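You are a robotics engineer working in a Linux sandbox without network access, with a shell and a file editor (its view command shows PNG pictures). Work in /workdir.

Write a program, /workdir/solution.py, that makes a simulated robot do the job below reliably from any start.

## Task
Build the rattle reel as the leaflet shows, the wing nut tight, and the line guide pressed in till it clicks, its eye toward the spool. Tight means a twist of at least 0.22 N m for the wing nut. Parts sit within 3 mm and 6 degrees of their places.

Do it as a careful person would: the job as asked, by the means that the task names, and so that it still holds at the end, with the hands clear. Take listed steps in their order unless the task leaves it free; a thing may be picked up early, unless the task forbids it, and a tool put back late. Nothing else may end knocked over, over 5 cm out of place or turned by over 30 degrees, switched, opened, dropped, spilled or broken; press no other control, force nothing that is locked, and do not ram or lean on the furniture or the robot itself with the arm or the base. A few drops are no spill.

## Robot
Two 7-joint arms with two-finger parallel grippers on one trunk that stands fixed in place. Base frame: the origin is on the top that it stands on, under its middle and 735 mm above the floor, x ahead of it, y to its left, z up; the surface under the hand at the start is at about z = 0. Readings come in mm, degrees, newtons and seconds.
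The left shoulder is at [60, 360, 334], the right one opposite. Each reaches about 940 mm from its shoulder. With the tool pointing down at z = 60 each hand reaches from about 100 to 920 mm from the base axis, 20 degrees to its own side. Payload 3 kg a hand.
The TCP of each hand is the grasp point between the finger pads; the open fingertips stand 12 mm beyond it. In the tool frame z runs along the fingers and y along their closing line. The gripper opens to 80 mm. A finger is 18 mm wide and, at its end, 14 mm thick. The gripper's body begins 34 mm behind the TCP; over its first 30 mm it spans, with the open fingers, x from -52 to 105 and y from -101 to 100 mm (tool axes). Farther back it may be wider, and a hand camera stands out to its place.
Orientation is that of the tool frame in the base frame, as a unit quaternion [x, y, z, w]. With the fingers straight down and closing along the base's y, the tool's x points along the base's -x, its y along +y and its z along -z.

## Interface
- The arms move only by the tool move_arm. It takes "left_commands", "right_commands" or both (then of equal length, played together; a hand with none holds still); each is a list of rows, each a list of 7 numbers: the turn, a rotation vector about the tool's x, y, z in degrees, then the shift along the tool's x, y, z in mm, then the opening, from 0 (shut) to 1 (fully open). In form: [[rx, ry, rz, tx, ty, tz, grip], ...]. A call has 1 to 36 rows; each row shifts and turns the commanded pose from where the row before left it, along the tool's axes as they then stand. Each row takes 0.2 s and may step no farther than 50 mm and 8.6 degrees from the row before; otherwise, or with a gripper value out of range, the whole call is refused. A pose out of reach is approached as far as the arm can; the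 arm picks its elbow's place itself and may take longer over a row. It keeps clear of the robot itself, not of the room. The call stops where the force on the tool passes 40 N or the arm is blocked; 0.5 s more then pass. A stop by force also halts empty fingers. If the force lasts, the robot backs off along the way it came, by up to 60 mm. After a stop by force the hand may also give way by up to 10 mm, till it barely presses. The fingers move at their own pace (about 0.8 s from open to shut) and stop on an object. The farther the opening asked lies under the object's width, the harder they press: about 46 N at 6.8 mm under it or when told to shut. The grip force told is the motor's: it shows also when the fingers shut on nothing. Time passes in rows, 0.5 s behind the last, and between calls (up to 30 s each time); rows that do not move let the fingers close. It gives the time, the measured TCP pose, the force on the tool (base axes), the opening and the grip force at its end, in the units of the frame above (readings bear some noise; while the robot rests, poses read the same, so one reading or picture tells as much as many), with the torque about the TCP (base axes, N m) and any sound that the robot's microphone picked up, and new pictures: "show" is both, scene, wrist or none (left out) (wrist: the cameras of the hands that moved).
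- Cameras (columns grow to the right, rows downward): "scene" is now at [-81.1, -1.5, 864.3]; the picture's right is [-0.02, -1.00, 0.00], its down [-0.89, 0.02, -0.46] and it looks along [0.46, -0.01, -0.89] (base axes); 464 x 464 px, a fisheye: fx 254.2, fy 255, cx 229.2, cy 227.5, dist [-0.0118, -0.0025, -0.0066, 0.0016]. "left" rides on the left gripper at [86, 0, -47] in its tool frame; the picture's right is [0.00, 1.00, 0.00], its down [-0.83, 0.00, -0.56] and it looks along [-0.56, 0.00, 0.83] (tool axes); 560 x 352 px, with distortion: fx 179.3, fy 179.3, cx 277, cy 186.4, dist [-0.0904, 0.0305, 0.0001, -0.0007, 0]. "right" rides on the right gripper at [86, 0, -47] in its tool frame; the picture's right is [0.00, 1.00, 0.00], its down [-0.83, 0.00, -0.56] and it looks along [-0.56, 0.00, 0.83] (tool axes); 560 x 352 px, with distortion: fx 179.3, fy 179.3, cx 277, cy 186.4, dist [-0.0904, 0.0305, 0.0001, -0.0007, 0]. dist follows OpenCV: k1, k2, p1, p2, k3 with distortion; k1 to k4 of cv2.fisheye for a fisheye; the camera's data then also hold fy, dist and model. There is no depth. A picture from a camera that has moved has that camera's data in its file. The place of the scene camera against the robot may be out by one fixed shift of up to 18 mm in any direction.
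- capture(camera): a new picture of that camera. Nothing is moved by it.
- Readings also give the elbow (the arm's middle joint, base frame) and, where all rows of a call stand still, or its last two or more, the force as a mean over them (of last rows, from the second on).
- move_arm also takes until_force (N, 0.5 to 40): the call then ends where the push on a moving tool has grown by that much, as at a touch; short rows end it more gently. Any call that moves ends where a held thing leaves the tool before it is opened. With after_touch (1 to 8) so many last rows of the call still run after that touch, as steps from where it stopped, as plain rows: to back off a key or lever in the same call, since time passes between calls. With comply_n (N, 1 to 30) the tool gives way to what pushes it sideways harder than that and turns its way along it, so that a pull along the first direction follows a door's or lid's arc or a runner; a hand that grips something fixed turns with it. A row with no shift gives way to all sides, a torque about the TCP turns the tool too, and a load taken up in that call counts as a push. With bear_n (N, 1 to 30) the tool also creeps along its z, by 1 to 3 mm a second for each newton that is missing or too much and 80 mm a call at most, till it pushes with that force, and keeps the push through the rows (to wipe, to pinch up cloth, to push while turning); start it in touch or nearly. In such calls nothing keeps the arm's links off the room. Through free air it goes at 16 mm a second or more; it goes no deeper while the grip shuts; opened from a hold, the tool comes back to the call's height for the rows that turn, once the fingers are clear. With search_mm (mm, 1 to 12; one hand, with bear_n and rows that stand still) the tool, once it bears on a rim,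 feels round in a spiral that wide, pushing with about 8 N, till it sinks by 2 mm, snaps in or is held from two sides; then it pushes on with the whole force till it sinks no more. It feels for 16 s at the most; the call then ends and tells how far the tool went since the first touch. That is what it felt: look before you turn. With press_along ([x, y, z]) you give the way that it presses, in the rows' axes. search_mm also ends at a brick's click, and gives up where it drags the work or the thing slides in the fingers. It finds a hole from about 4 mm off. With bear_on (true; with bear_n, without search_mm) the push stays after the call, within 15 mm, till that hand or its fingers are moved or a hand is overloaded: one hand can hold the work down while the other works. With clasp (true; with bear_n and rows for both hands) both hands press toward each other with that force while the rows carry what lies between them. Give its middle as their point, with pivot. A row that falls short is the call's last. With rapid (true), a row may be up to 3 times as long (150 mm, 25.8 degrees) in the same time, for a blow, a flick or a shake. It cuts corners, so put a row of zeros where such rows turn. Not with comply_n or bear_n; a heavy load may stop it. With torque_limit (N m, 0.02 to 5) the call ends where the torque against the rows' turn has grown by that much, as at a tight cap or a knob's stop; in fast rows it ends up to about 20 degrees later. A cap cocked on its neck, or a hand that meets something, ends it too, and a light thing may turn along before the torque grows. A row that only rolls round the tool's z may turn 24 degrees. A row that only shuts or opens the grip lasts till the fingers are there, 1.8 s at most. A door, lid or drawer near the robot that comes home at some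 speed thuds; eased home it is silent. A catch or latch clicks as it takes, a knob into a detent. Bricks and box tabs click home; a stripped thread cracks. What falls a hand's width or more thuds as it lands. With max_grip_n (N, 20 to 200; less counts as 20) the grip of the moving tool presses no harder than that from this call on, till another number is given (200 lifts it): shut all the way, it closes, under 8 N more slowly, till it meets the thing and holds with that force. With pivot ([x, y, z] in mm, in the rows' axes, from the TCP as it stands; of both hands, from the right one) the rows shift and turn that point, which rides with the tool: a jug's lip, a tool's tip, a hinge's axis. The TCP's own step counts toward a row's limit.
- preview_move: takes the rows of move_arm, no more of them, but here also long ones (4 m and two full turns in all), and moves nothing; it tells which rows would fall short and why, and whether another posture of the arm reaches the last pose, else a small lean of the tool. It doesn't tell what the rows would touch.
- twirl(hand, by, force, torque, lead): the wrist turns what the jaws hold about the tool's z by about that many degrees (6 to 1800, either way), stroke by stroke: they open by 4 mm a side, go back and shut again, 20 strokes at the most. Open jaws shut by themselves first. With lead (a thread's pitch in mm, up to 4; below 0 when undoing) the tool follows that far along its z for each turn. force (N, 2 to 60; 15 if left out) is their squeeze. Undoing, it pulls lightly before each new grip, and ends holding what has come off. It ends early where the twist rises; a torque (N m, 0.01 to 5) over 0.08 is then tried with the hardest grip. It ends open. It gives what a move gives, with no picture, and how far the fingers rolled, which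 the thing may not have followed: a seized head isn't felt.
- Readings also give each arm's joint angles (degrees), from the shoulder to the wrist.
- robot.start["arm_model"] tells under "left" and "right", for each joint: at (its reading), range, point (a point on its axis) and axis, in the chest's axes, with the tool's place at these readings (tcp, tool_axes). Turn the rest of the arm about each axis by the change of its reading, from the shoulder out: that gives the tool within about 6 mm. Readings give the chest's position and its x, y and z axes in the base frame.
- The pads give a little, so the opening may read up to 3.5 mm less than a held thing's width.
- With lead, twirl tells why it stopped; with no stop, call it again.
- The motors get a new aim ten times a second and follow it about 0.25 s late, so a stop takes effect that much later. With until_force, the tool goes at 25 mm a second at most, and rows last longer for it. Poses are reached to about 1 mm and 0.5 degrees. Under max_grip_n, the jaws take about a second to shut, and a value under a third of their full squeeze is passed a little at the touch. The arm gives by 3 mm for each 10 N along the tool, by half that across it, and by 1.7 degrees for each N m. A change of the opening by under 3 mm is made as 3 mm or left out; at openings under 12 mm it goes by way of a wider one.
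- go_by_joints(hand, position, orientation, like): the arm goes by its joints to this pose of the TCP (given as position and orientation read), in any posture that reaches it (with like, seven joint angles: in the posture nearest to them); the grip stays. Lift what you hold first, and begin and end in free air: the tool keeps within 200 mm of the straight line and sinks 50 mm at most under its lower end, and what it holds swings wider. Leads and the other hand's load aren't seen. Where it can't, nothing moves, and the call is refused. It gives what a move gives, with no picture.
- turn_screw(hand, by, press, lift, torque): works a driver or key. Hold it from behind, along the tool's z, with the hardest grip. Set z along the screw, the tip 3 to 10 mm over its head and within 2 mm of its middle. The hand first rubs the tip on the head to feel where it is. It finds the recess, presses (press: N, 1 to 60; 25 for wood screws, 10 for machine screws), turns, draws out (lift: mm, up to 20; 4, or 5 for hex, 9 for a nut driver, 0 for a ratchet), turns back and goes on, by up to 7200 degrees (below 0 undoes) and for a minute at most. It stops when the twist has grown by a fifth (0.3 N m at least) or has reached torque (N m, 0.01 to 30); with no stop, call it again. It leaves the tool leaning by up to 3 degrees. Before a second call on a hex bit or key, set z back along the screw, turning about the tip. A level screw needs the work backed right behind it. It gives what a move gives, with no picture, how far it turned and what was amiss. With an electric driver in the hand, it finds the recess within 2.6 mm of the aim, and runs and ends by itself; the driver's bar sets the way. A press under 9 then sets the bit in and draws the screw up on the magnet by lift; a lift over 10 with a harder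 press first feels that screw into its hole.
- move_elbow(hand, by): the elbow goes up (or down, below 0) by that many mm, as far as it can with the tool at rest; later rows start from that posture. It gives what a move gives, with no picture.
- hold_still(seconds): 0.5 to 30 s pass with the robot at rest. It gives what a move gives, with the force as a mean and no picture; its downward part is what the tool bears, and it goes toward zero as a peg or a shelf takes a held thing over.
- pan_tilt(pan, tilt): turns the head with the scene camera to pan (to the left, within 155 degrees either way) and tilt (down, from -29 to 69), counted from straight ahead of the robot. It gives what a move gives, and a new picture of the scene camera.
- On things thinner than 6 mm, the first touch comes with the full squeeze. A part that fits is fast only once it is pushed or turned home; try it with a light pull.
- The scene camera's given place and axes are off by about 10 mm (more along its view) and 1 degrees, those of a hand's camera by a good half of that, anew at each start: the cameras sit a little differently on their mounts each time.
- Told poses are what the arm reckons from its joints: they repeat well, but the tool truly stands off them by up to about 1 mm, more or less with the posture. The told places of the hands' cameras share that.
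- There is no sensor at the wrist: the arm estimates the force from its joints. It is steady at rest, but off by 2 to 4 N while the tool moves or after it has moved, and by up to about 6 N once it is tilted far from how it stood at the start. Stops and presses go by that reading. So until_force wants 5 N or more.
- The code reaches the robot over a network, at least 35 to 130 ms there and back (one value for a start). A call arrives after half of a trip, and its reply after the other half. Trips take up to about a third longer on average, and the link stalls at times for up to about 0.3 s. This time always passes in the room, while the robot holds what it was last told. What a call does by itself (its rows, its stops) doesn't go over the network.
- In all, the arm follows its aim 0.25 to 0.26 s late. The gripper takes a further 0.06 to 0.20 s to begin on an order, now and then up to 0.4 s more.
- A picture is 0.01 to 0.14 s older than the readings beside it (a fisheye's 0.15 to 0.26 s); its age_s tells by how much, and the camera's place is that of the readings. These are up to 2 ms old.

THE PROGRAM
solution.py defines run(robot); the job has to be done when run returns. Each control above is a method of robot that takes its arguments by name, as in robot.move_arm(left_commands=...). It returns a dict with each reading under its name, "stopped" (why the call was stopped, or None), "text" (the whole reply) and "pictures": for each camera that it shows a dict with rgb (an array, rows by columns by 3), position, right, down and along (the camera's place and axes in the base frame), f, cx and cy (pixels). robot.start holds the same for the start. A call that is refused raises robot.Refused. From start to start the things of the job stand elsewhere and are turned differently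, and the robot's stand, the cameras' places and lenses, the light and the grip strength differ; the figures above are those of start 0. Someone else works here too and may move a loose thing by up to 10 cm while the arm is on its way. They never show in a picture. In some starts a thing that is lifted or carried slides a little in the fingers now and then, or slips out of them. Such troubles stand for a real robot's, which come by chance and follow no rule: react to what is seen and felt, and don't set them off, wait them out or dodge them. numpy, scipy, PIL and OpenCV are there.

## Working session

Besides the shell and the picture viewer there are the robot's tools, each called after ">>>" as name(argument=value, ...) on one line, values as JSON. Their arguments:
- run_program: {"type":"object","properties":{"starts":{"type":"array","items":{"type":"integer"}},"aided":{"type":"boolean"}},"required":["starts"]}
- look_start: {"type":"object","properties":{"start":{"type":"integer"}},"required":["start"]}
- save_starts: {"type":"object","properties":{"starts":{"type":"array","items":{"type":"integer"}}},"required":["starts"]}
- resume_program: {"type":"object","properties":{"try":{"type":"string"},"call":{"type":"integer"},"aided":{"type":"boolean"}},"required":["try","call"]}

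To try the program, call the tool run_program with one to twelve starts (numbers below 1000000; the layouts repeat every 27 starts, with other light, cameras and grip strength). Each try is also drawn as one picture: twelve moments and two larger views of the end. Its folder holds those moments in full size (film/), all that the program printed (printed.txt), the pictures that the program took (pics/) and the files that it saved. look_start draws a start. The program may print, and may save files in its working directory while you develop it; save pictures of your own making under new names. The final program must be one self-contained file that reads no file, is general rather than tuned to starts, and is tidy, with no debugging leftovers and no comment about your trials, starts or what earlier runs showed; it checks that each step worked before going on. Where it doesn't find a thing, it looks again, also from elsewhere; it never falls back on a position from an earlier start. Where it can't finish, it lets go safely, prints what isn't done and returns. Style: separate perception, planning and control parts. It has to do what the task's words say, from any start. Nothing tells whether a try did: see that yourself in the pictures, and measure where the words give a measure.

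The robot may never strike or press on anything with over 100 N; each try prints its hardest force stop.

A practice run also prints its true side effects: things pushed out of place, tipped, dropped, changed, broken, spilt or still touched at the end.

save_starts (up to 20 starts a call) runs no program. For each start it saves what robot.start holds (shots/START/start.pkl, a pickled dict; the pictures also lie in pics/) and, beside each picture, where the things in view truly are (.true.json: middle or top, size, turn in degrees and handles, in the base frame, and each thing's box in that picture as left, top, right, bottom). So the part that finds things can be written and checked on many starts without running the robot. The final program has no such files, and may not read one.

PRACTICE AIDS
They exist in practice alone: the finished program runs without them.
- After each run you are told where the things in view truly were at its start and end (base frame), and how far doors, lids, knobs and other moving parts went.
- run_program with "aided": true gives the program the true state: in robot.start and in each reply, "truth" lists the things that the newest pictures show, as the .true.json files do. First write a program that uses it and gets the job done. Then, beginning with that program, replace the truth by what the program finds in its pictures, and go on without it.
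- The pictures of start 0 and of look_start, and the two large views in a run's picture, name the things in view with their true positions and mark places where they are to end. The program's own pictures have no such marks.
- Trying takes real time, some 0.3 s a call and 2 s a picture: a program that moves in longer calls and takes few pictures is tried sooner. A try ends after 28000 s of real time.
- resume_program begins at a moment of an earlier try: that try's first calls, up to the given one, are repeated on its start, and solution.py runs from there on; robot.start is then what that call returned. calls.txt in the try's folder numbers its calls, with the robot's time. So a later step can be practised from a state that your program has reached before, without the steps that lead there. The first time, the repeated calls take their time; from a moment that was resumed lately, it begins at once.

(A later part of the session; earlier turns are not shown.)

```bash
cd /workdir; cat src/g_job.py
```

```text
# ======================================================================================
# The job
# ======================================================================================

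class Step(NamedTuple):
    """One step of the leaflet. Heights are those of the part over its seat."""

    name: str
    carrier: str
    seats: list             # on the carrier
    rims: tuple             # the heights at which the part has to find its way in
    gap: float = 0.0        # the height at which it is let go
    fall: float = 0.0       # the greatest such height, where the hand has no room lower down
    fall_cost: float = 1.0

    @property
    def headroom(self):
        return self.rims[0] + 10


STEPS = [
    Step("spacer", "bracket", [(*AXLE_AT, 19)], (97,), fall=75, fall_cost=0.01),
    Step("bushing", "bracket", [(*AXLE_AT, 31)], (85,)),
    Step("red half", "bracket", [(*AXLE_AT, 31)], (85, 69), fall=16, fall_cost=0.03),
    Step("bell", "red half", [(*at, DISC_TOP) for at in BELL_PINS], (29, 11), gap=3, fall=8, fall_cost=0.1),
    Step("rung", "red half", [(*at, 4) for at in RUNG_HOLES], (8,), gap=3),
    Step("cream half", "red half", [(0, 0, 44)], (41, 25, 12)),
    Step("washer", "bracket", [(*AXLE_AT, 100)], (16,), fall=6, fall_cost=0.05),
    Step("wing nut", "bracket", [(*AXLE_AT, NUT_SEAT + THREAD)], (5.5,), gap=1.5),
    Step("guide", "bracket", [(*GUIDE_HOLE_AT, 10)], (9,), gap=3),
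]
SCATTERED = {"red half": 1, "cream half": 1, "bell": 3, "spacer": 1, "wing nut": 1}
SPARE_TRIES, FRUITLESS_SEARCHES, MOST_BALKS = 14, 3, 3
PRESSES = (22, 30, 36, 40)
# For each try at a seat: by how much a held part has to match better elsewhere to count as slid.
MARGINS = (0.25, 1.0, 0.1)

# Places of the hands over the board for a look at everything: x, y, z, heading, lean.
LOOKOUTS = {
    "right": [(200, -70, 190, -20, -25), (230, -10, 170, 90, -10), (200, -50, 190, 190, -20)],
    "left": [(-90, -20, 190, 180, -25), (-40, -50, 170, -90, -10), (20, -10, 190, 0, -25), (-60, -20, 190, 80, -15)],
}
SEARCH_SPOTS = [(x, y, 0) for y in (-60, -230, 90) for x in (0, -170, 170, -340, 340)]


class Scout:
    """Moves the cameras about to find things."""

    def __init__(self, rig):
        self.rig, self.scene, self.arms = rig, rig.scene, rig.arms
        self.last_seen, self.failures = {}, Counter()

    def look_out(self, hand):
        arm, views = self.arms[hand], []
        for x, y, z, heading, lean in LOOKOUTS[hand]:
            if self.rig.travel(arm, self.scene.board.pose @ Pose([x, y, z], tool_down(heading, lean)), floor=150):
                views.append(arm.look())
        return views

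    def survey(self):
        """Fixes the places of the board and of the cameras, and finds the parts."""
        scene = self.scene
        for arm in self.arms.values():
            arm.move([arm.aim.shifted(max(350 - arm.aim.p[2], 0) * EZ)])
        views = {hand: self.look_out(hand) or self.look_out(hand) for hand in LOOKOUTS}
        for hand in HANDS:
            board, bracket = scene.board.at(scene.board.pose), scene.bracket.at(scene.bracket.pose)
            if not views[hand] or calibrate(views[hand], board, bracket) < FOUND:
                raise Stuck(f"the {hand} hand's camera doesn't show the board")
            if hand == HANDS[0]:
                scene.board.pose, scene.bracket.pose = (b.pose.shifted(-board.pose.p[2] * EZ) for b in (board, bracket))
            self.arms[hand].correct(scene.bracket.pose.p - bracket.pose.p)
            for view in views[hand]:
                view.drift = view.drift + self.arms[hand].offset
            learn_board_colour(views[hand], scene)
        views = views["left"] + views["right"]
        scene.leaflet.pose = scene.board.pose @ LEAFLET_BEHIND_BOARD
        locate_leaflet(views, scene)
        scene.loose = [Body(SHAPES[name], scene.board.pose @ Pose(at), name) for name in HOLDERS for at in HOLDERS[name]]
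        for name, count in SCATTERED.items():
            self.turns_up(views, name, count)

    def looks_at(self, place, count, wanted=lambda pose: True, **kinds):
        """Views of the place from different sides, as they are taken."""
        headings = []
        for arm, pose in viewpoints(place, list(self.arms.values()), Relief(self.scene.solids()), **kinds):
            heading = twist_of(pose.R)
            if len(headings) < count and all(abs(wrap(heading - other)) > 70 for other in headings) and wanted(pose):
                if self.rig.travel(arm, pose):
                    headings.append(heading)
                    yield self.rig.look(arm, place)

    def looks_round(self, part):
        """Views from up to three sides where nothing stands before the part."""
        def unhidden(pose):
            points = part.pose(part.shape.corners)
            hidden = sum(body.hides(pose(CAMERA_IN_TOOL.p), points) for body in self.scene.solids(part))
            return np.mean(hidden == 0) > 0.45

        return self.looks_at(part.middle, 3, unhidden)

    def look_closely(self, part):
        """Takes what a near look finds round this candidate into the scene.

        It must not look more like another part, and a faint rod has to show the same pose as before.
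        """
        scene, views = self.scene, list(self.looks_round(part))
        for agreement, seen in scene.candidates(views, part.name, 1, near=part.middle, reach=32, least=0.35):
            same = np.linalg.norm(seen.middle - part.middle) < 2.5 and abs(seen.pose.axis @ part.pose.axis) > 0.995
            if (part.name not in RODS or agreement > SURE or same) and not scene.mistaken(views, seen, agreement):
                scene.loose.append(seen)
                return True
        scene.empty_spots.append((part.name, part.middle))
        return False

    def turns_up(self, views, name, count=1, **where):
        """Searches the views for so many parts, and looks closely at what isn't plain; tells whether all are found."""
        for agreement, part in self.scene.candidates(views, name, count + 1, **where):
            if agreement > PLAIN and name not in RODS and not self.scene.mistaken(views, part, agreement):
                self.scene.loose.append(part)
            elif not self.look_closely(part):
                continue
            count -= 1
            if count == 0:
                return True
        return False

    def find_near(self, name, spot):
        views = list(self.looks_at(np.array([*spot[:2], 60.0]), 3))
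        return self.turns_up(views, name, near=spot, reach=180, least=0.35)

    def find(self, name):
        """Looks for a part round where it was last seen, then from the lookouts, then spot by spot."""
        if self.failures[name] >= FRUITLESS_SEARCHES:
            raise Stuck(f"the {name} is nowhere to be seen")
        if not (name in self.last_seen and self.find_near(name, self.last_seen[name])
                or self.turns_up([view for hand in LOOKOUTS for view in self.look_out(hand)], name)
                or any(self.find_near(name, spot) for spot in self.scene.board.pose(SEARCH_SPOTS))):
            self.failures[name] += 1
            self.scene.empty_spots.clear()

    def find_missing(self):
        """Looks for each part that is neither fitted nor known to lie somewhere."""
        for step in STEPS:
            for _ in range(len(step.seats) - sum(body.name == step.name for body in self.scene.loose + self.scene.built)):
                self.find(step.name)

    def verify(self, arm, part, felt):
        """Checks, from other sides if need be, that the part sits in its place; felt says that it was felt to."""
        scene, views = self.scene, []
        for view in itertools.chain([self.rig.look(arm, part.middle)], self.looks_round(part)):
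            views.append(view)
            if scene.shows(view, part):
                return
        hanging = scene.hanging(views, part)
        if hanging:
            scene.loose.append(hanging)
        if hanging or scene.search(views, part.name, near=part.middle, reach=200, least=SURE) or not felt:
            scene.built.remove(part)
            self.last_seen[part.name] = part.middle
            raise Mishap(f"the {part.name} didn't stay in its place")
        print(f"The {part.name} was felt to go in, but can't be seen there.")

    def inspect_rungs(self):
        """Looks down on the spool; a rung that doesn't stand upright in its hole counts as loose again."""
        scene = self.scene
        views = list(self.looks_at(scene.axle + 70 * EZ, 2, heights=(68,), leans=(-35,), ahead=30))
        scene.refit_spool(views)
        for rung in [body for body in scene.built if body.name == "rung"]:
            share, seen = scene.stance_of(views, rung)
            if views and (share < 0.5 or seen.pose.tilt > 5):
                scene.built.remove(rung)
                scene.loose += [seen] * (share >= 0.5)
                self.last_seen["rung"] = rung.middle
                raise Mishap("a rung doesn't stand upright")


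class Builder:
    """Takes the leaflet's steps one by one."""

    def __init__(self, robot, board_pose):
        self.scene = Scene(board_pose)
        self.rig = Rig(robot, self.scene)
        self.scout = Scout(self.rig)
        self.arms = list(self.rig.arms.values())
        self.tight, self.clicked, self.balks = False, False, Counter()

    def free_seats(self, step):
        seats = [self.scene.fitted(step.carrier).pose @ Pose(at) for at in step.seats]
        taken = [body.pose.p for body in self.scene.built if body.name == step.name]
        return [seat for seat in seats if all(np.linalg.norm(seat.p - p) > 12 for p in taken)]

    def goal_of(self, step):
        seats = self.free_seats(step)
        if step.name == "bell":
            seats.sort(key=lambda seat: np.linalg.norm(seat.p - self.rig.arms["right"].chain.shoulder))
        yaws = range(0, 360, 15 if step.name == "wing nut" else PERIODS.get(step.name, 15))
        costs = [0.0, 4.0] if step.name == "guide" else [0.0] * len(yaws)
        return Goal([seats[0] @ Pose(R=turn(EZ, yaw)) for yaw in yaws], costs, step.fall, step.fall_cost)

    def choose(self, step, goal):
        """Choices for one of the step's parts; a part that no hand can get at is pushed out of its place."""
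        parts = sorted((part for part in self.scene.loose if part.name == step.name), key=lambda part: self.balks[part])
        parts = [part for part in parts if part.lowest > goal.seats[0].p[2] - 10] or parts[:3]
        for roundabout in (False, True):
            plans = [plan(part, goal, self.scene, self.arms, roundabout, balked=self.balks[part] == 1)
                     for part in parts if self.balks[part] < MOST_BALKS]
            choices = min(filter(None, plans), key=lambda way: way.best().cost + 5 * self.balks[way.part], default=None)
            if choices and (roundabout or choices.best().cost < EASY_ENOUGH):
                return choices
        if parts:
            self.shove(parts[0])
        raise Mishap(f"no {step.name} lies where a hand can take it")

    def shove(self, part):
        """Pushes a part out of a place where it can't be taken, and leaves it to be looked for again."""
        self.scout.last_seen[part.name] = part.middle
        for arm, opening, start, end in shoves(part, self.scene, self.arms)[:30]:
            arm.opening = opening
            if self.rig.travel(arm, start.shifted(max(part.highest + 32 - start.p[2], 60) * EZ), [start, end]):
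                self.rig.look(arm, part.middle)
                arm.shove(start, end)
                self.scout.last_seen[part.name] = part.middle + end.p - start.p
                break
        self.scene.loose.remove(part)

    def fetch(self, choices, headroom):
        """Takes the part in a hand by the best transfer that the arm can follow; gives that, or None."""
        scene, rig, part = self.scene, self.rig, choices.part
        for _ in range(24):
            transfer = choices.best()
            if transfer is None:
                break
            arm, grip = rig.arms[transfer.hand], transfer.grip
            pick, place = part.pose @ grip.pose, transfer.seat @ grip.pose
            arm.opening = grip.width + ROOM_TO_TAKE
            if not rig.travel(arm, pick.shifted((max(part.highest + 32, 82) - pick.p[2]) * EZ), [pick]):
                choices.reject(transfer, placing=False)
            elif not rig.can_carry(arm, pick, place.shifted(headroom * EZ), place.shifted(transfer.fall * EZ)):
                choices.reject(transfer, placing=True)
            else:
                self.scout.last_seen[part.name] = part.middle
                if not scene.confirm(rig.look(arm, part.middle), part):
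                    raise Mishap(f"the {part.name} isn't where it was")
                if np.linalg.norm((part.pose @ grip.pose).p - pick.p) > 3.5:
                    raise Mishap(f"the {part.name} lies a little off")
                if not (rig.can_take(arm, part, grip) and arm.reach_for(part, grip)):
                    choices.reject(transfer, placing=False)
                    continue
                taken = arm.take(part, grip)
                scene.loose.remove(part)
                if not taken:
                    scene.empty_spots.append((part.name, part.middle))
                    raise Mishap(f"the fingers missed the {part.name}")
                return transfer
        for arm in self.arms:
            rig.park(arm)
        return None

    def check_hold(self, arm):
        if not arm.holds():
            name, arm.held = arm.held.name, None
            self.scout.last_seen[name] = arm.pose.p
            arm.set_opening(arm.grip.width + ROOM_TO_LEAVE)
            raise Slip(f"the {name} slipped out of the fingers")

    def carry(self, arm, seat, headroom):
        self.check_hold(arm)
        place = seat @ arm.held.pose.inverse()
        arrived = self.rig.travel(arm, place.shifted(headroom * EZ))
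        self.check_hold(arm)
        if not arrived:
            raise Mishap(f"the arm didn't get there with the {arm.held.name}")

    def put_aside(self, arm, transfer):
        part = arm.held
        self.carry(arm, transfer.seat, transfer.fall + 25)
        arm.lower(transfer.seat @ part.pose.inverse(), end=transfer.fall - 0.5)
        arm.let_go()
        arm.rise(62, 20.0)
        part = part.at(landed(part, transfer.seat))
        self.scout.last_seen[part.name] = part.middle
        self.scene.loose.append(part)
        self.scene.confirm(self.rig.look(arm, part.middle), part)

    def free_hand(self, arm):
        """Puts down what the hand still holds after a mishap."""
        part, = arm.load()
        goal = goal_aside(part, self.scene, self.arms, held=True)
        grip = arm.grip._replace(pose=arm.held.pose.inverse())
        choices = Choices(part, goal, self.scene, [arm], [grip], held=True) if goal.seats else None
        while arm.held:
            transfer = choices and choices.best()
            if not transfer:
                raise Stuck(f"there is no place to put the {part.name} down")
            try:
                self.put_aside(arm, transfer)
            except Mishap:
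                choices.reject(transfer, placing=True)

    def study_hold(self, arm, view, margin):
        """Finds how the part sits in the fingers; the hand rises for that if something hides the part."""
        held, = arm.load()
        hidden = len(visible_edges(view, held, self.scene.solids())[0]) < 0.85 * len(visible_edges(view, held)[0])
        if hidden:
            arm.rise(55, 20.0)
            view = arm.look()
            held, = arm.load()
        self.check_hold(arm)
        refit_held(view, held, arm.grip, self.scene.solids(), margin)
        arm.held.pose = arm.pose.inverse() @ held.pose
        if hidden:
            arm.move([arm.aim.shifted(-55 * EZ)], step=15.0)

    def align(self, arm, step, seat, margin):
        """Brings the held part over its seat and looks at it; gives the height at which it is to be let go."""
        scene, carrier = self.scene, self.scene.fitted(step.carrier)
        self.carry(arm, carrier.pose @ seat, step.headroom)
        view = self.rig.look(arm, carrier.pose(seat.p) + step.rims[0] * EZ)
        if step.carrier == "red half":
            scene.refit_spool([view], arm.load())
        self.study_hold(arm, view, margin)
        place, width = carrier.pose @ seat @ arm.held.pose.inverse(), round(arm.width)
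        cost, fall = room_cost(Relief(scene.solids()), place, finger_points(width + ROOM_TO_LEAVE, width),
                               max(step.fall, step.gap) + 2.5, step.fall_cost)
        if np.isinf(cost) or not arm.can_follow([place.shifted(fall * EZ)]):
            raise Mishap(f"the {step.name} has slid too far in the fingers")
        return max(fall, step.gap)

    def work_down(self, arm, step, seat):
        """Lets the cream half right itself where it has stopped, and turns it afresh while it hangs on the rungs."""
        for spin in (0, 0, 3, -3, 0, 6, -6, 0):
            half, = arm.load()
            start = half.pose.p
            arm.let_go()
            self.scene.follow_down(self.rig.look(arm, half.middle), half, seat)
            if half.pose.p[2] < seat.p[2] + 4:
                return
            arm.move([arm.aim.shifted(half.pose.p - start)], step=4.0)
            if not arm.pinch(half, arm.grip):
                break
            arm.rise(4)
            self.study_hold(arm, self.rig.look(arm, half.middle), MARGINS[0])
            place = seat @ Pose(R=turn(EZ, spin)) @ arm.held.pose.inverse()
            arm.move([Pose([*place.p[:2], arm.aim.p[2]], place.R)], swing=4.0)
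            arm.lower(place, step.rims)
        arm.let_go()
        raise Stuck("the cream half won't go onto the rungs")

    def bring_in(self, arm, step, seat):
        """Takes the held part into this seat on its carrier."""
        carrier, hold = self.scene.fitted(step.carrier), arm.held.pose
        for margin in MARGINS:
            arm.held.pose = hold
            end = self.align(arm, step, seat, margin)
            inside = arm.insert(carrier.pose @ seat, step.rims, end, snug="half" in step.name)
            self.check_hold(arm)
            if inside:
                break
            arm.rise(step.headroom - arm.height_over(carrier.pose @ seat))
        else:
            raise Mishap(f"the {step.name} won't go in")
        if step.name == "guide":
            self.clicked = arm.press(carrier.pose @ seat @ arm.held.pose.inverse(), PRESSES)
        elif step.name == "cream half" and arm.height_over(carrier.pose @ seat) > 2.5:
            self.work_down(arm, step, carrier.pose @ seat)

    def fit_part(self, arm, step, transfer):
        """Fits the held part and checks that it sits there; one that slips out over its seat may have dropped into it."""
        carrier, place = self.scene.fitted(step.carrier), transfer.seat @ transfer.grip.pose
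        seat, felt = carrier.pose.inverse() @ transfer.seat, True
        try:
            self.bring_in(arm, step, seat)
        except Slip:
            felt = False
            if np.linalg.norm((arm.pose.p - place.p)[:2]) > 25:
                raise
        arm.let_go()
        self.scene.built.append(Body(SHAPES[step.name], carrier.pose @ seat, step.name))
        arm.rise(max(place.p[2] + step.headroom, 150, arm.aim.p[2]) - arm.aim.p[2], 20.0)
        self.scout.verify(arm, self.scene.built[-1], felt)

    def place_part(self, step):
        """One move of the step's part: to its seat if it can go there, else aside."""
        if step.name == "cream half":
            self.scout.inspect_rungs()
        goal = self.goal_of(step)
        choices = self.choose(step, goal)
        transfer = self.fetch(choices, step.headroom if choices.goal is goal else 40)
        self.balks[choices.part] += transfer is None
        if transfer and choices.goal is goal:
            self.fit_part(self.rig.arms[transfer.hand], step, transfer)
        elif transfer:
            self.put_aside(self.rig.arms[transfer.hand], transfer)

    def tighten(self):
        """Screws the wing nut down from where it sits on its thread."""
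        nut, home = self.scene.fitted("wing nut"), self.scene.axle[2] + NUT_SEAT
        for arm, grasp in screwing_poses(nut, self.arms):
            arm.opening = 40.0
            if self.rig.travel(arm, grasp.shifted(45 * EZ), [grasp]):
                self.rig.look(arm, nut.middle)
                tight, turned = arm.screw_down(grasp, nut.pose.p[2] - home)
                arm.rise(45)
                self.scene.refit_nut(self.rig.look(arm, nut.middle), max(nut.pose.p[2] - turned * PITCH / 360, home))
                self.scout.verify(arm, nut, tight)
                self.tight = tight and nut.pose.p[2] < home + 3.5
                break
        if not self.tight:
            raise Mishap("the wing nut isn't tight on the washer")

    def push_guide(self):
        """Presses on the guide's eye with the shut fingers."""
        guide = self.scene.fitted("guide")
        top = np.array([*guide.pose.p[:2], guide.highest])
        for arm, pose in viewpoints(top, self.arms, Relief(self.scene.solids(guide)), (FINGERTIP + 8,), (0,)):
            arm.opening = 0.0
            if self.rig.travel(arm, pose.shifted(20 * EZ), [pose]):
                arm.clicked = False
                arm.move([pose], step=5.0)
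                self.clicked = arm.press(pose.shifted(-8 * EZ), PRESSES)
                arm.rise(60, 20.0)
                return

    def move_away(self, part):
        """Puts a part where it is clearly easier to take."""
        trouble = trouble_to_take(part, self.scene, self.arms)
        limit = max(trouble - 2, AWKWARD)
        choices = detour(part, self.scene, self.arms, lambda: trouble_to_take(part, self.scene, self.arms) < limit)
        transfer = choices and self.fetch(choices, 40)
        if transfer:
            self.put_aside(self.rig.arms[transfer.hand], transfer)
        elif trouble > TOO_HARD:
            self.shove(part)

    def attempt(self, action, *arguments):
        """Runs the action once all parts are accounted for; after a mishap, it frees the hands."""
        self.scout.find_missing()
        try:
            action(*arguments)
        except Mishap as mishap:
            print(f"Trying again: {mishap}.")
            for arm in self.arms:
                if arm.held:
                    self.free_hand(arm)

    def make_room(self):
        """Moves the later parts that lie awkwardly to better places, while the spool isn't yet in the way."""
        for name in ("wing nut", "bell", "cream half"):
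            for attempt in range(SCATTERED[name] + 3):
                self.scout.find_missing()
                awkward = [part for part in self.scene.loose
                           if part.name == name and trouble_to_take(part, self.scene, self.arms) > AWKWARD]
                if not awkward:
                    break
                self.attempt(self.move_away, awkward[attempt % len(awkward)])

    def steps_left(self):
        return [step for step in STEPS if sum(body.name == step.name for body in self.scene.built) < len(step.seats)]

    def build(self):
        self.scout.survey()
        self.assemble()

    def assemble(self):
        tries = Counter()
        while steps := self.steps_left():
            step = steps[0]
            tries[step.name] += 1
            if tries[step.name] > SPARE_TRIES + 2 * len(step.seats):
                raise Stuck(f"the work doesn't get on to the {step.name}")
            if step.name == "red half" and tries[step.name] == 1:
                self.make_room()
            if step.name == "guide" and not self.tight:
                self.attempt(self.tighten)
            else:
                self.attempt(self.place_part, step)
        if not self.clicked:
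            self.push_guide()

    def withdraw(self):
        """Sets down what is still in a hand, right below it, and takes the hands out of the way."""
        for arm in self.arms:
            if arm.held:
                arm.lower(arm.aim.shifted(-arm.load()[0].lowest * EZ))
                arm.let_go()
                arm.rise(40)
        for arm in sorted(self.arms, key=lambda arm: arm.parked):
            self.rig.park(arm)

    def undone(self):
        return ([f"the {step.name} isn't fitted" for step in self.steps_left()] +
                ["the wing nut isn't tight"] * (not self.tight) + ["the guide hasn't clicked"] * (not self.clicked))


def locate_board(robot):
    """The board's pose from the head's camera, which looks about if need be."""
    picture = robot.start["pictures"]["scene"]
    for pan, tilt in ((-30, 60), (30, 60), (0, 45), (-70, 55), (70, 55), (0, 65)):
        if pose := find_board(View(picture, Mount())):
            return pose
        picture = robot.pan_tilt(pan=pan, tilt=tilt)["pictures"]["scene"]
    return None


def run(robot):
    board_pose = locate_board(robot)
    if board_pose is None:
        print("Not done: the parts board is nowhere to be seen, and nothing is built.")
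        return
    builder = Builder(robot, board_pose)
    for work in (builder.build, builder.withdraw):
        try:
            work()
        except (Stuck, robot.Refused) as trouble:
            print(f"Stopping: {trouble}.")
    undone = builder.undone()
    print(f"Not done: {'; '.join(undone)}." if undone else "The reel is built.")
```

```bash
cd /workdir; sed -n 283,336p src/e_plan.py
```

```text
@functools.lru_cache(maxsize=None)
def fitting_grips(name):
    """All grips by the part's hold in which only the pads touch it."""
    hold, grips = HOLDS[name], []
    hand = np.vstack([finger_points(hold.width + ROOM_TO_TAKE, hold.width + 3.6), palm_points()])
    for lean, side, shallow in itertools.product(LEANS, (0, 2.5, -2.5, 4.5, -4.5, 6, -6), (0, hold.shallow)):
        clear = {}
        for heading in np.arange(hold.first, 360, hold.period):
            R = tool_down(heading, lean)
            pose = Pose(hold.height * EZ - R @ [side, 0, hold.depth + shallow], R)
            alike = heading % PERIODS.get(name, hold.period)
            if alike not in clear:
                clear[alike] = SHAPES[name].distance(pose(hand)).min() > 1.45
            if clear[alike]:
                cost = abs(lean - hold.lean) / 25 + (side / 4) ** 2 + 0.3 * shallow
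                grips.append(Grip(pose, hold.height * EZ, hold.width, cost))
    return grips


def pinches_of(part, scene):
    """Pinches of a part as it lies, each with its cost, the ground under the fingers and a skew.

    A short part may be pinched askew, where the hand has no room to stand square to it.
    """
    ground, ledge = (scene.ground(part.middle + reach * ROUND_ABOUT).max() for reach in (0, 30))
    pinches = [(*pinch, 0.7 * rank, ground) for rank, pinch in enumerate(PINCHES.get(part.name, ()))]
    if part.name == "spacer" and part.pose.tilt > 45 and ledge > ground:
        tops = [part.middle + turn(part.pose.axis, a) @ (r * EZ) for r, a in ((6.5, 0), (8, 45), (8, -45))]
        pinches += [(part.pose.local(top), 12, 2, 0.7, ledge) for top in tops]
    skews = SKEWS.get(part.name, ()) if part.pose.tilt > 45 or part.name in PERIODS else ()
    return [(*pinch, skew) for pinch in pinches for skew in (0, *skews) if not skew or pinch[1] > 8]


def rough_grips(part, scene):
    """Grips of a part as it lies, as deep as the ground lets the fingers go: enough to shift it or stand it up."""
    grips = []
    for spot, width, closing, dearness, ground, skew in pinches_of(part, scene):
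        across, pinch, slant = part.pose.R[:, closing], part.pose(spot), 0.1 * abs(skew)
        shut = np.ptp(part.pose(part.shape.corners) @ turn(EZ, skew) @ across) if skew else width
        hand = np.vstack([finger_points(width + slant + ROOM_TO_TAKE, round(min(shut, width + 12)) + 5), palm_points()])
        # A lying shaft touches the pads along a line, so that their corners are enough to hold it.
        firm, deepest = (9.5, 10.3) if part.shape.middle[2] > 20 and closing < 2 else (6.5, 9.7)
        sides = (0,) if skew and width > 30 else (0, 3, -3, 4.5, -4.5, 6, -6)
        for way, lean, side in itertools.product((90, -90), ROUGH_LEANS, sides):
            R = tool_down(heading_of(across) + way + skew, lean)
            below = pinch[2] - ground - 1.0 - (9 * abs(R[2, 0]) + side * R[2, 0])
            depth = max(FINGERTIP + below / R[2, 2], 4.0)
            tool = Pose(pinch - R @ [side, 0, depth], R)
            far_end = part.name in RODS and part.pose.tilt > 45 and R[:, 2] @ (pinch - part.middle) > 1
            if abs(across[2]) < 0.4 and depth < deepest and not far_end and part.distance(tool(hand)).min() > 1.0:
                cost = 2 + dearness + abs(lean) / 40 + 2 * slant + (side / 5) ** 2 + max(depth - firm, 0) ** 2 / 1.5
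                grips.append(Grip(part.pose.inverse() @ tool, np.array(spot, float), width + slant, cost))
    return grips
```

```bash
cd /workdir; cat src/f_control.py
```

```text
# ======================================================================================
# Control
# ======================================================================================

class Stuck(Exception):
    """A step that the robot can't do."""


class Mishap(Exception):
    """Something that went wrong, which a new try may put right."""


class Slip(Mishap):
    """A part has left the fingers."""


class Arm:
    """One arm: its readings, the pose that it was last told, and its camera."""

    TIGHT = 0.55  # N m as read; the reading may be 0.2 over the true twist

    def __init__(self, robot, hand):
        self.robot, self.hand = robot, hand
        self.mount, self.chain = Mount(), Chain(robot.start, hand)
        self.held, self.grip, self.parked, self.clicked = None, None, False, False
        self.offset = np.zeros(3)
        self.read(robot.start)
        self.aim = self.pose
        self.opening = FULL_OPENING if self.width > 75 else self.width

    def read(self, reply):
        def reading(name):
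            return np.array(reply[f"{self.hand}_{name}"], float)

        self.reply = reply
        self.pose = Pose(reading("position") + self.offset, Rotation.from_quat(reading("orientation")).as_matrix())
        self.width = float(reading("width"))
        self.force, self.torque = reading("wrist_force"), reading("wrist_torque")
        self.joints = reading("joint angles")
        self.clicked |= any(sound in str(reply.get("heard")) for sound in ("click", "snap"))

    def rows_through(self, poses, step=48.0, swing=8.4):
        """Rows that lead from the aim through the poses, each with the aim that it leaves."""
        rows, start = [], self.aim
        for goal in poses:
            spin = Rotation.from_matrix(start.R.T @ goal.R).as_rotvec(degrees=True)
            count = int(max(np.linalg.norm(goal.p - start.p) / step, np.linalg.norm(spin) / swing)) + 1
            shift, R = (goal.p - start.p) / count, Rotation.from_rotvec(spin / count, degrees=True).as_matrix()
            for _ in range(count):
                row = [*(spin / count), *(shift @ start.R), self.opening / FULL_OPENING]
                start = Pose(start.p + shift, start.R @ R)
                rows.append(([float(x) for x in row], start))
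        return rows

    def send(self, rows, **options):
        self.read(self.robot.move_arm(**{f"{self.hand}_commands": rows}, **options))
        return not self.reply["stopped"] and "out of reach" not in self.reply["text"]

    def move(self, poses, step=48.0, swing=8.4, **options):
        """Goes through the poses; tells whether the arm got to the end."""
        rows = self.rows_through(poses, step, swing)
        for first in range(0, len(rows), 36):
            chunk = rows[first:first + 36]
            before, self.aim = self.aim, chunk[-1][1]
            if not self.send([row for row, _ in chunk], **options):
                self.resume_from_stop(before)
                return False
            self.follow_reading()
        return True

    def resume_from_stop(self, before):
        if "row's line" in (self.reply["stopped"] or "") and np.allclose(before.R, self.aim.R, atol=1e-3):
            way = unit(self.aim.p - before.p)
            self.aim = self.aim.shifted(way * (way @ (self.pose.p - self.aim.p)))
            if np.linalg.norm(self.aim.p - self.pose.p) < 2.0:
                return
        self.aim = self.pose

    def follow_reading(self):
        """Draws the reckoned aim toward the reading: in free air the arm keeps that close to it."""
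        spin = Rotation.from_matrix(self.pose.R @ self.aim.R.T).as_rotvec()
        gap = self.pose.p - self.aim.p
        if np.linalg.norm(self.force) < 6.0:
            self.aim = Pose(self.pose.p - np.clip(0.7 * gap, -0.45, 0.45),
                            Rotation.from_rotvec(0.25 * spin).as_matrix() @ self.aim.R)

    def can_follow(self, poses):
        stride = len(poses) // 16 + 1
        poses = poses[:2] + poses[2:-3:stride] + poses[2:][-3:]
        rows = [row for row, _ in self.rows_through(poses, step=600.0, swing=90.0)]
        try:
            return "fall short" not in self.robot.preview_move(**{f"{self.hand}_commands": rows})["text"]
        except self.robot.Refused:
            return False

    def take_posture(self, joints):
        """Goes to about these joint angles, through free air; tells whether it got there."""
        if np.abs(self.joints - joints).max() < 15:
            return True
        goal = self.chain.pose_at(joints)
        try:
            self.read(self.robot.go_by_joints(hand=self.hand, position=goal.p.tolist(), like=list(joints),
                                              orientation=Rotation.from_matrix(goal.R).as_quat().tolist()))
        except self.robot.Refused:
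            return False
        self.aim = self.pose
        return not self.reply["stopped"]

    def spare_forearm(self, things):
        """Lifts an elbow that has sunk, if the forearm would near things as the hand goes down; False on a stop."""
        postures = np.vstack([self.chain.postures([self.pose])[0], self.joints])
        upright_elbow, elbow = self.chain.forward(postures)[0][:, 3, 2]
        if elbow < upright_elbow - 40 and Relief(things).rise(self.chain.link_points(postures), -1)[1] > -self.pose.p[2]:
            self.read(self.robot.move_elbow(hand=self.hand, by=float(upright_elbow - elbow)))
            self.aim = self.pose
        return not self.reply["stopped"]

    def still_row(self):
        return [0.0] * 6 + [self.opening / FULL_OPENING]

    def set_opening(self, opening, **options):
        self.opening = float(np.clip(opening, 0, FULL_OPENING))
        self.send([self.still_row()] * 2, **options)

    def rise(self, by, step=5.0):
        """Goes straight up, slowly at first."""
        slow = [self.aim.shifted(k * EZ) for k in (4, 8, 12) if k < by]
        return self.move([*slow, self.aim.shifted(by * EZ)], step=step)

    def lower(self, goal, rims=(), end=0.0, up=EZ):
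        """Feels its way down to end mm over the goal, slowest near the rims; gives how far it fell short."""
        heights = [max(self.aim.p[2] - goal.p[2], end + 0.1)]
        while heights[-1] > end:
            near = min(abs(heights[-1] - 1 - rim) for rim in (*rims, 0)) < 4
            heights.append(max(heights[-1] - (1.5 if near else 4.5), end))
        self.move([goal.shifted(height * up / up[2]) for height in heights[1:]], until_force=8)
        return self.pose.p[2] - goal.p[2] - end

    def reach_for(self, part, grip):
        """Comes down on the part from right above it, till it is there or touches; False where the arm falls short."""
        pick, up = part.pose @ grip.pose, way_off(part)
        self.move([pick.shifted((part.highest + 18 - pick.p[2]) * up / up[2])])
        return self.lower(pick, up=up) < 2.5 or bool(self.reply["stopped"])

    def take(self, part, grip):
        """Pinches the part, if the fingers have got round it, and lifts it; tells whether it has it."""
        pick, up, self.clicked = part.pose @ grip.pose, way_off(part), False
        if self.pose.p[2] < pick.p[2] + 2.5 and self.pinch(part, grip):
            self.move([self.aim.shifted(10 * up), self.aim.shifted(10 * up + 16 * EZ)], step=5.0)
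            return True
        self.rise(part.highest + 30 - self.aim.p[2], 10.0)
        return False

    def pinch(self, part, grip):
        """Shuts the fingers on the part, and opens them again unless they find its width; tells which."""
        pose = self.pose.inverse() @ part.pose
        self.set_opening(0)
        if -4.5 < self.width - grip.width < 3.5 and self.width > 1.0:
            self.held = part.at(pose.shifted(-pose(grip.pinch)[1] * EY))
            self.grip = grip._replace(width=self.width)
            return True
        self.set_opening(max(grip.width, self.width) + ROOM_TO_TAKE)
        return False

    def holds(self):
        return self.width > max(self.grip.width - 5.0, 1.0)

    def let_go(self):
        self.set_opening(self.grip.width + 1 + ROOM_TO_LEAVE)
        self.held = None

    def height_over(self, seat):
        """How far the held part is over its seat."""
        return self.pose(self.held.pose.p)[2] - seat.p[2]

    def insert(self, seat, rims, end, snug):
        """Lowers the held part over its rims, pecking about where it meets one; tells whether it is in.

        The pecks go farthest along the pads, where the part may have slid unseen. A snug part may bind
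        as soon as it enters its second rim, and would then pull out what it sits on.
        """
        place, deep = seat @ self.held.pose.inverse(), rims[1] - 0.8 if snug else rims[-1] - 4.0
        frame = turn(EZ, twist_of(place.R))
        shifts = [r * toward(a + first) for r, first in ((0.9, 0), (1.7, 30)) for a in (0, 180, 60, 240, 120, 300)]
        shifts += [side * r * EX for r in (2.6, 3.8, 5.0) for side in (1, -1)]
        self.move([place.shifted((rims[0] + 4) * EZ)], step=4.0)
        self.lower(place, rims, end)
        for shift in [*shifts, None]:
            height = self.height_over(seat)
            caught = height < rims[0] - 4.0 and (shift is None or np.linalg.norm(shift) > 2)
            if not self.holds() or not self.reply["stopped"] or height < max(end + 1.0, deep) or caught:
                return self.holds()
            if shift is not None:
                peck = place.shifted(frame @ shift)
                self.move([Pose([*p[:2], self.pose.p[2] + 3], place.R) for p in (self.aim.p, peck.p)])
                self.lower(peck, rims, end)
        return False

    def press(self, place, forces):
        """Presses down past the place, each time harder, till something clicks; tells whether it did."""
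        for force in forces:
            if not self.clicked:
                self.move([place.shifted(-22 * EZ)], step=1.5, until_force=force)
        return self.clicked

    def shove(self, start, end):
        """Comes down, and pushes what lies before the fingers as far as it goes easily."""
        if self.lower(start) < 2.5:
            self.move([end], step=5.0, until_force=8)
            self.move([self.aim.shifted(4 * unit(start.p - end.p))])
        self.rise(70, 20.0)

    def roll(self, by, rest=0, **options):
        """Turns the tool clockwise about its own axis, and rests for some rows; gives how far it got."""
        before, count = twist_of(self.pose.R), int(np.ceil(by / 12))
        self.send([[0, 0, by / count, 0, 0, 0, self.opening / FULL_OPENING]] * count + [self.still_row()] * rest, **options)
        self.aim = self.pose
        return by / 2 + wrap(before - twist_of(self.pose.R) - by / 2)

    def stroke(self, **options):
        """Turns the pinched nut as far as the wrist has room, in small steps once it resists; gives (tight, how far)."""
        room = max(self.chain.roll_sense * (self.joints[6] - self.chain.limits[:, 6].mean()) + 75, 5.0)
        turned = self.roll(room, torque_limit=0.25, **options)
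        for _ in range(40):
            if (self.torque[2] > 0.2 or self.reply["stopped"]) and turned < room + 50:
                turned += self.roll(3, rest=3)
                if self.torque[2] > self.TIGHT:
                    return True, turned
            elif turned < room - 3:
                turned += self.roll(room - turned, torque_limit=0.25)
        return False, turned

    def screw_down(self, grasp, depth):
        """Turns a wing nut down by up to that depth, from this pose of the tool on it; gives (tight, how far)."""
        tight, total, start = False, 0.0, grasp.shifted(EZ)
        if self.lower(start) > 2.5:
            return tight, total
        for stroke in range(20):
            self.move([start])
            self.set_opening(0)
            pinched = self.width > 12
            if pinched:
                tight, turned = self.stroke(**({"bear_n": 5} if stroke in (0, 1, 14) else {}))
                total += turned
            self.set_opening(50)
            self.aim = self.pose
            if tight or not pinched:
                break
            over = Pose(grasp.p + (1 - min(total * PITCH / 360, depth)) * EZ, tool_down(twist_of(self.pose.R)))
            start = over @ Pose(R=turn(EZ, -180))
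            self.move([over, over @ Pose(R=turn(EZ, -90)), start])
        return tight, total

    def look(self):
        self.send([self.still_row()], show="wrist")
        view = View(self.reply["pictures"][self.hand], self.mount, self.pose.shifted(-self.offset), self.width)
        view.drift = self.offset.copy()
        return view

    def correct(self, offset):
        """Takes note of how far the tool truly stands off its told place."""
        self.pose, self.aim = self.pose.shifted(offset - self.offset), self.aim.shifted(offset - self.offset)
        self.offset = offset.copy()

    def load(self):
        return [] if self.held is None else [self.held.at(self.pose @ self.held.pose)]

    def cloud(self):
        """Points on the hand and on what it holds, in the tool's frame."""
        held = [] if self.held is None else [self.held.pose(self.held.shape.skin(4.0))]
        opening = round(max(self.width, self.opening))
        return np.vstack([palm_points(), finger_points(opening, opening), *held])


class Rig:
    """Both arms, moved round the things of the scene; one is parked while the other works."""

    # Joint angles clear of the board: to set off from, and to wait in. Waiting, the right arm turns its
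    # shoulder edgewise to the board, which leaves the left hand the most room.
    READY = {"left": (15, -33, 0, 136, 0, 78, 0), "right": (-20, -10, 0, 128, 0, 62, 0)}
    WAITING = {"left": READY["left"], "right": (40, -22, -125, 100, -20, 85, 0)}
    CRUISE = 85.0

    def __init__(self, robot, scene):
        self.scene = scene
        self.arms = {hand: Arm(robot, hand) for hand in HANDS}

    def travel(self, arm, goal, then=(), floor=CRUISE):
        """Takes the hand to the goal by a clear way, if it can then go on and back up; tells whether it got there."""
        for other in self.arms.values():
            if other is not arm:
                self.park(other)
        if arm.parked:
            arm.take_posture(self.READY[arm.hand])
        then = [*then, raised(goal)]
        if self.drive(arm, goal, then, floor):
            return True
        cramped = not arm.can_follow([raised(arm.aim)])
        return cramped and self.unwind(arm) and self.drive(arm, goal, then, floor)

    def ways(self, arm, start, joints, goal, cloud, floor=CRUISE):
        hubs = [self.scene.board.pose([x, 0, 0]) for x in (0, 200)] + [arm.chain.shoulder + 430 * EX]
        return routes(arm.chain, joints, start, goal, cloud, Relief(self.scene.solids()), floor, hubs)

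    def drive(self, arm, goal, then, floor):
        for way in self.ways(arm, arm.aim, arm.joints, goal, arm.cloud(), floor):
            if arm.can_follow(way + list(then)):
                arm.parked = False
                return arm.move(way[:-1]) and arm.spare_forearm(self.scene.solids()) and arm.move(way[-1:])
        return False

    def can_take(self, arm, part, grip):
        """Whether the arm, which stands over the part, has the reach and the room for this grip."""
        pick, fingers = part.pose @ grip.pose, finger_points(grip.width + ROOM_TO_TAKE, grip.width)
        return np.isfinite(room_cost(Relief(self.scene.solids(part)), pick, fingers, 1.5, 0)[0]) and arm.can_follow([pick])

    def can_carry(self, arm, pick, above, place):
        """Whether the arm, which stands over the pick, can go on from there to the place."""
        ways = self.ways(arm, pick, arm.joints, above, arm.cloud(), self.CRUISE + 50)
        return any(arm.can_follow([pick, *way, place]) for way in ways)

    def look(self, arm, focus):
        """A picture from the hand, whose place is put right by the board and the bracket in it."""
        view = arm.look()
        self.scene.register(view, focus, arm.load())
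        arm.correct(view.drift)
        return view

    def unwind(self, arm):
        """Gets an arm out of a cramped posture: high up by any way, and from there joint by joint."""
        ready = self.READY[arm.hand]
        for way in escapes(arm.aim, arm.cloud(), Relief(self.scene.solids())):
            if arm.can_follow(way):
                return arm.move(way) and (arm.take_posture(ready) or self.drive(arm, arm.chain.pose_at(ready), (), 150.0))
        return False

    def park(self, arm):
        arm.parked = arm.parked or self.drive(arm, arm.chain.pose_at(self.READY[arm.hand]), (), 150.0) or self.unwind(arm)
        if not arm.parked:
            raise Stuck(f"the {arm.hand} arm can't get out of the way")
        arm.take_posture(self.WAITING[arm.hand])
```

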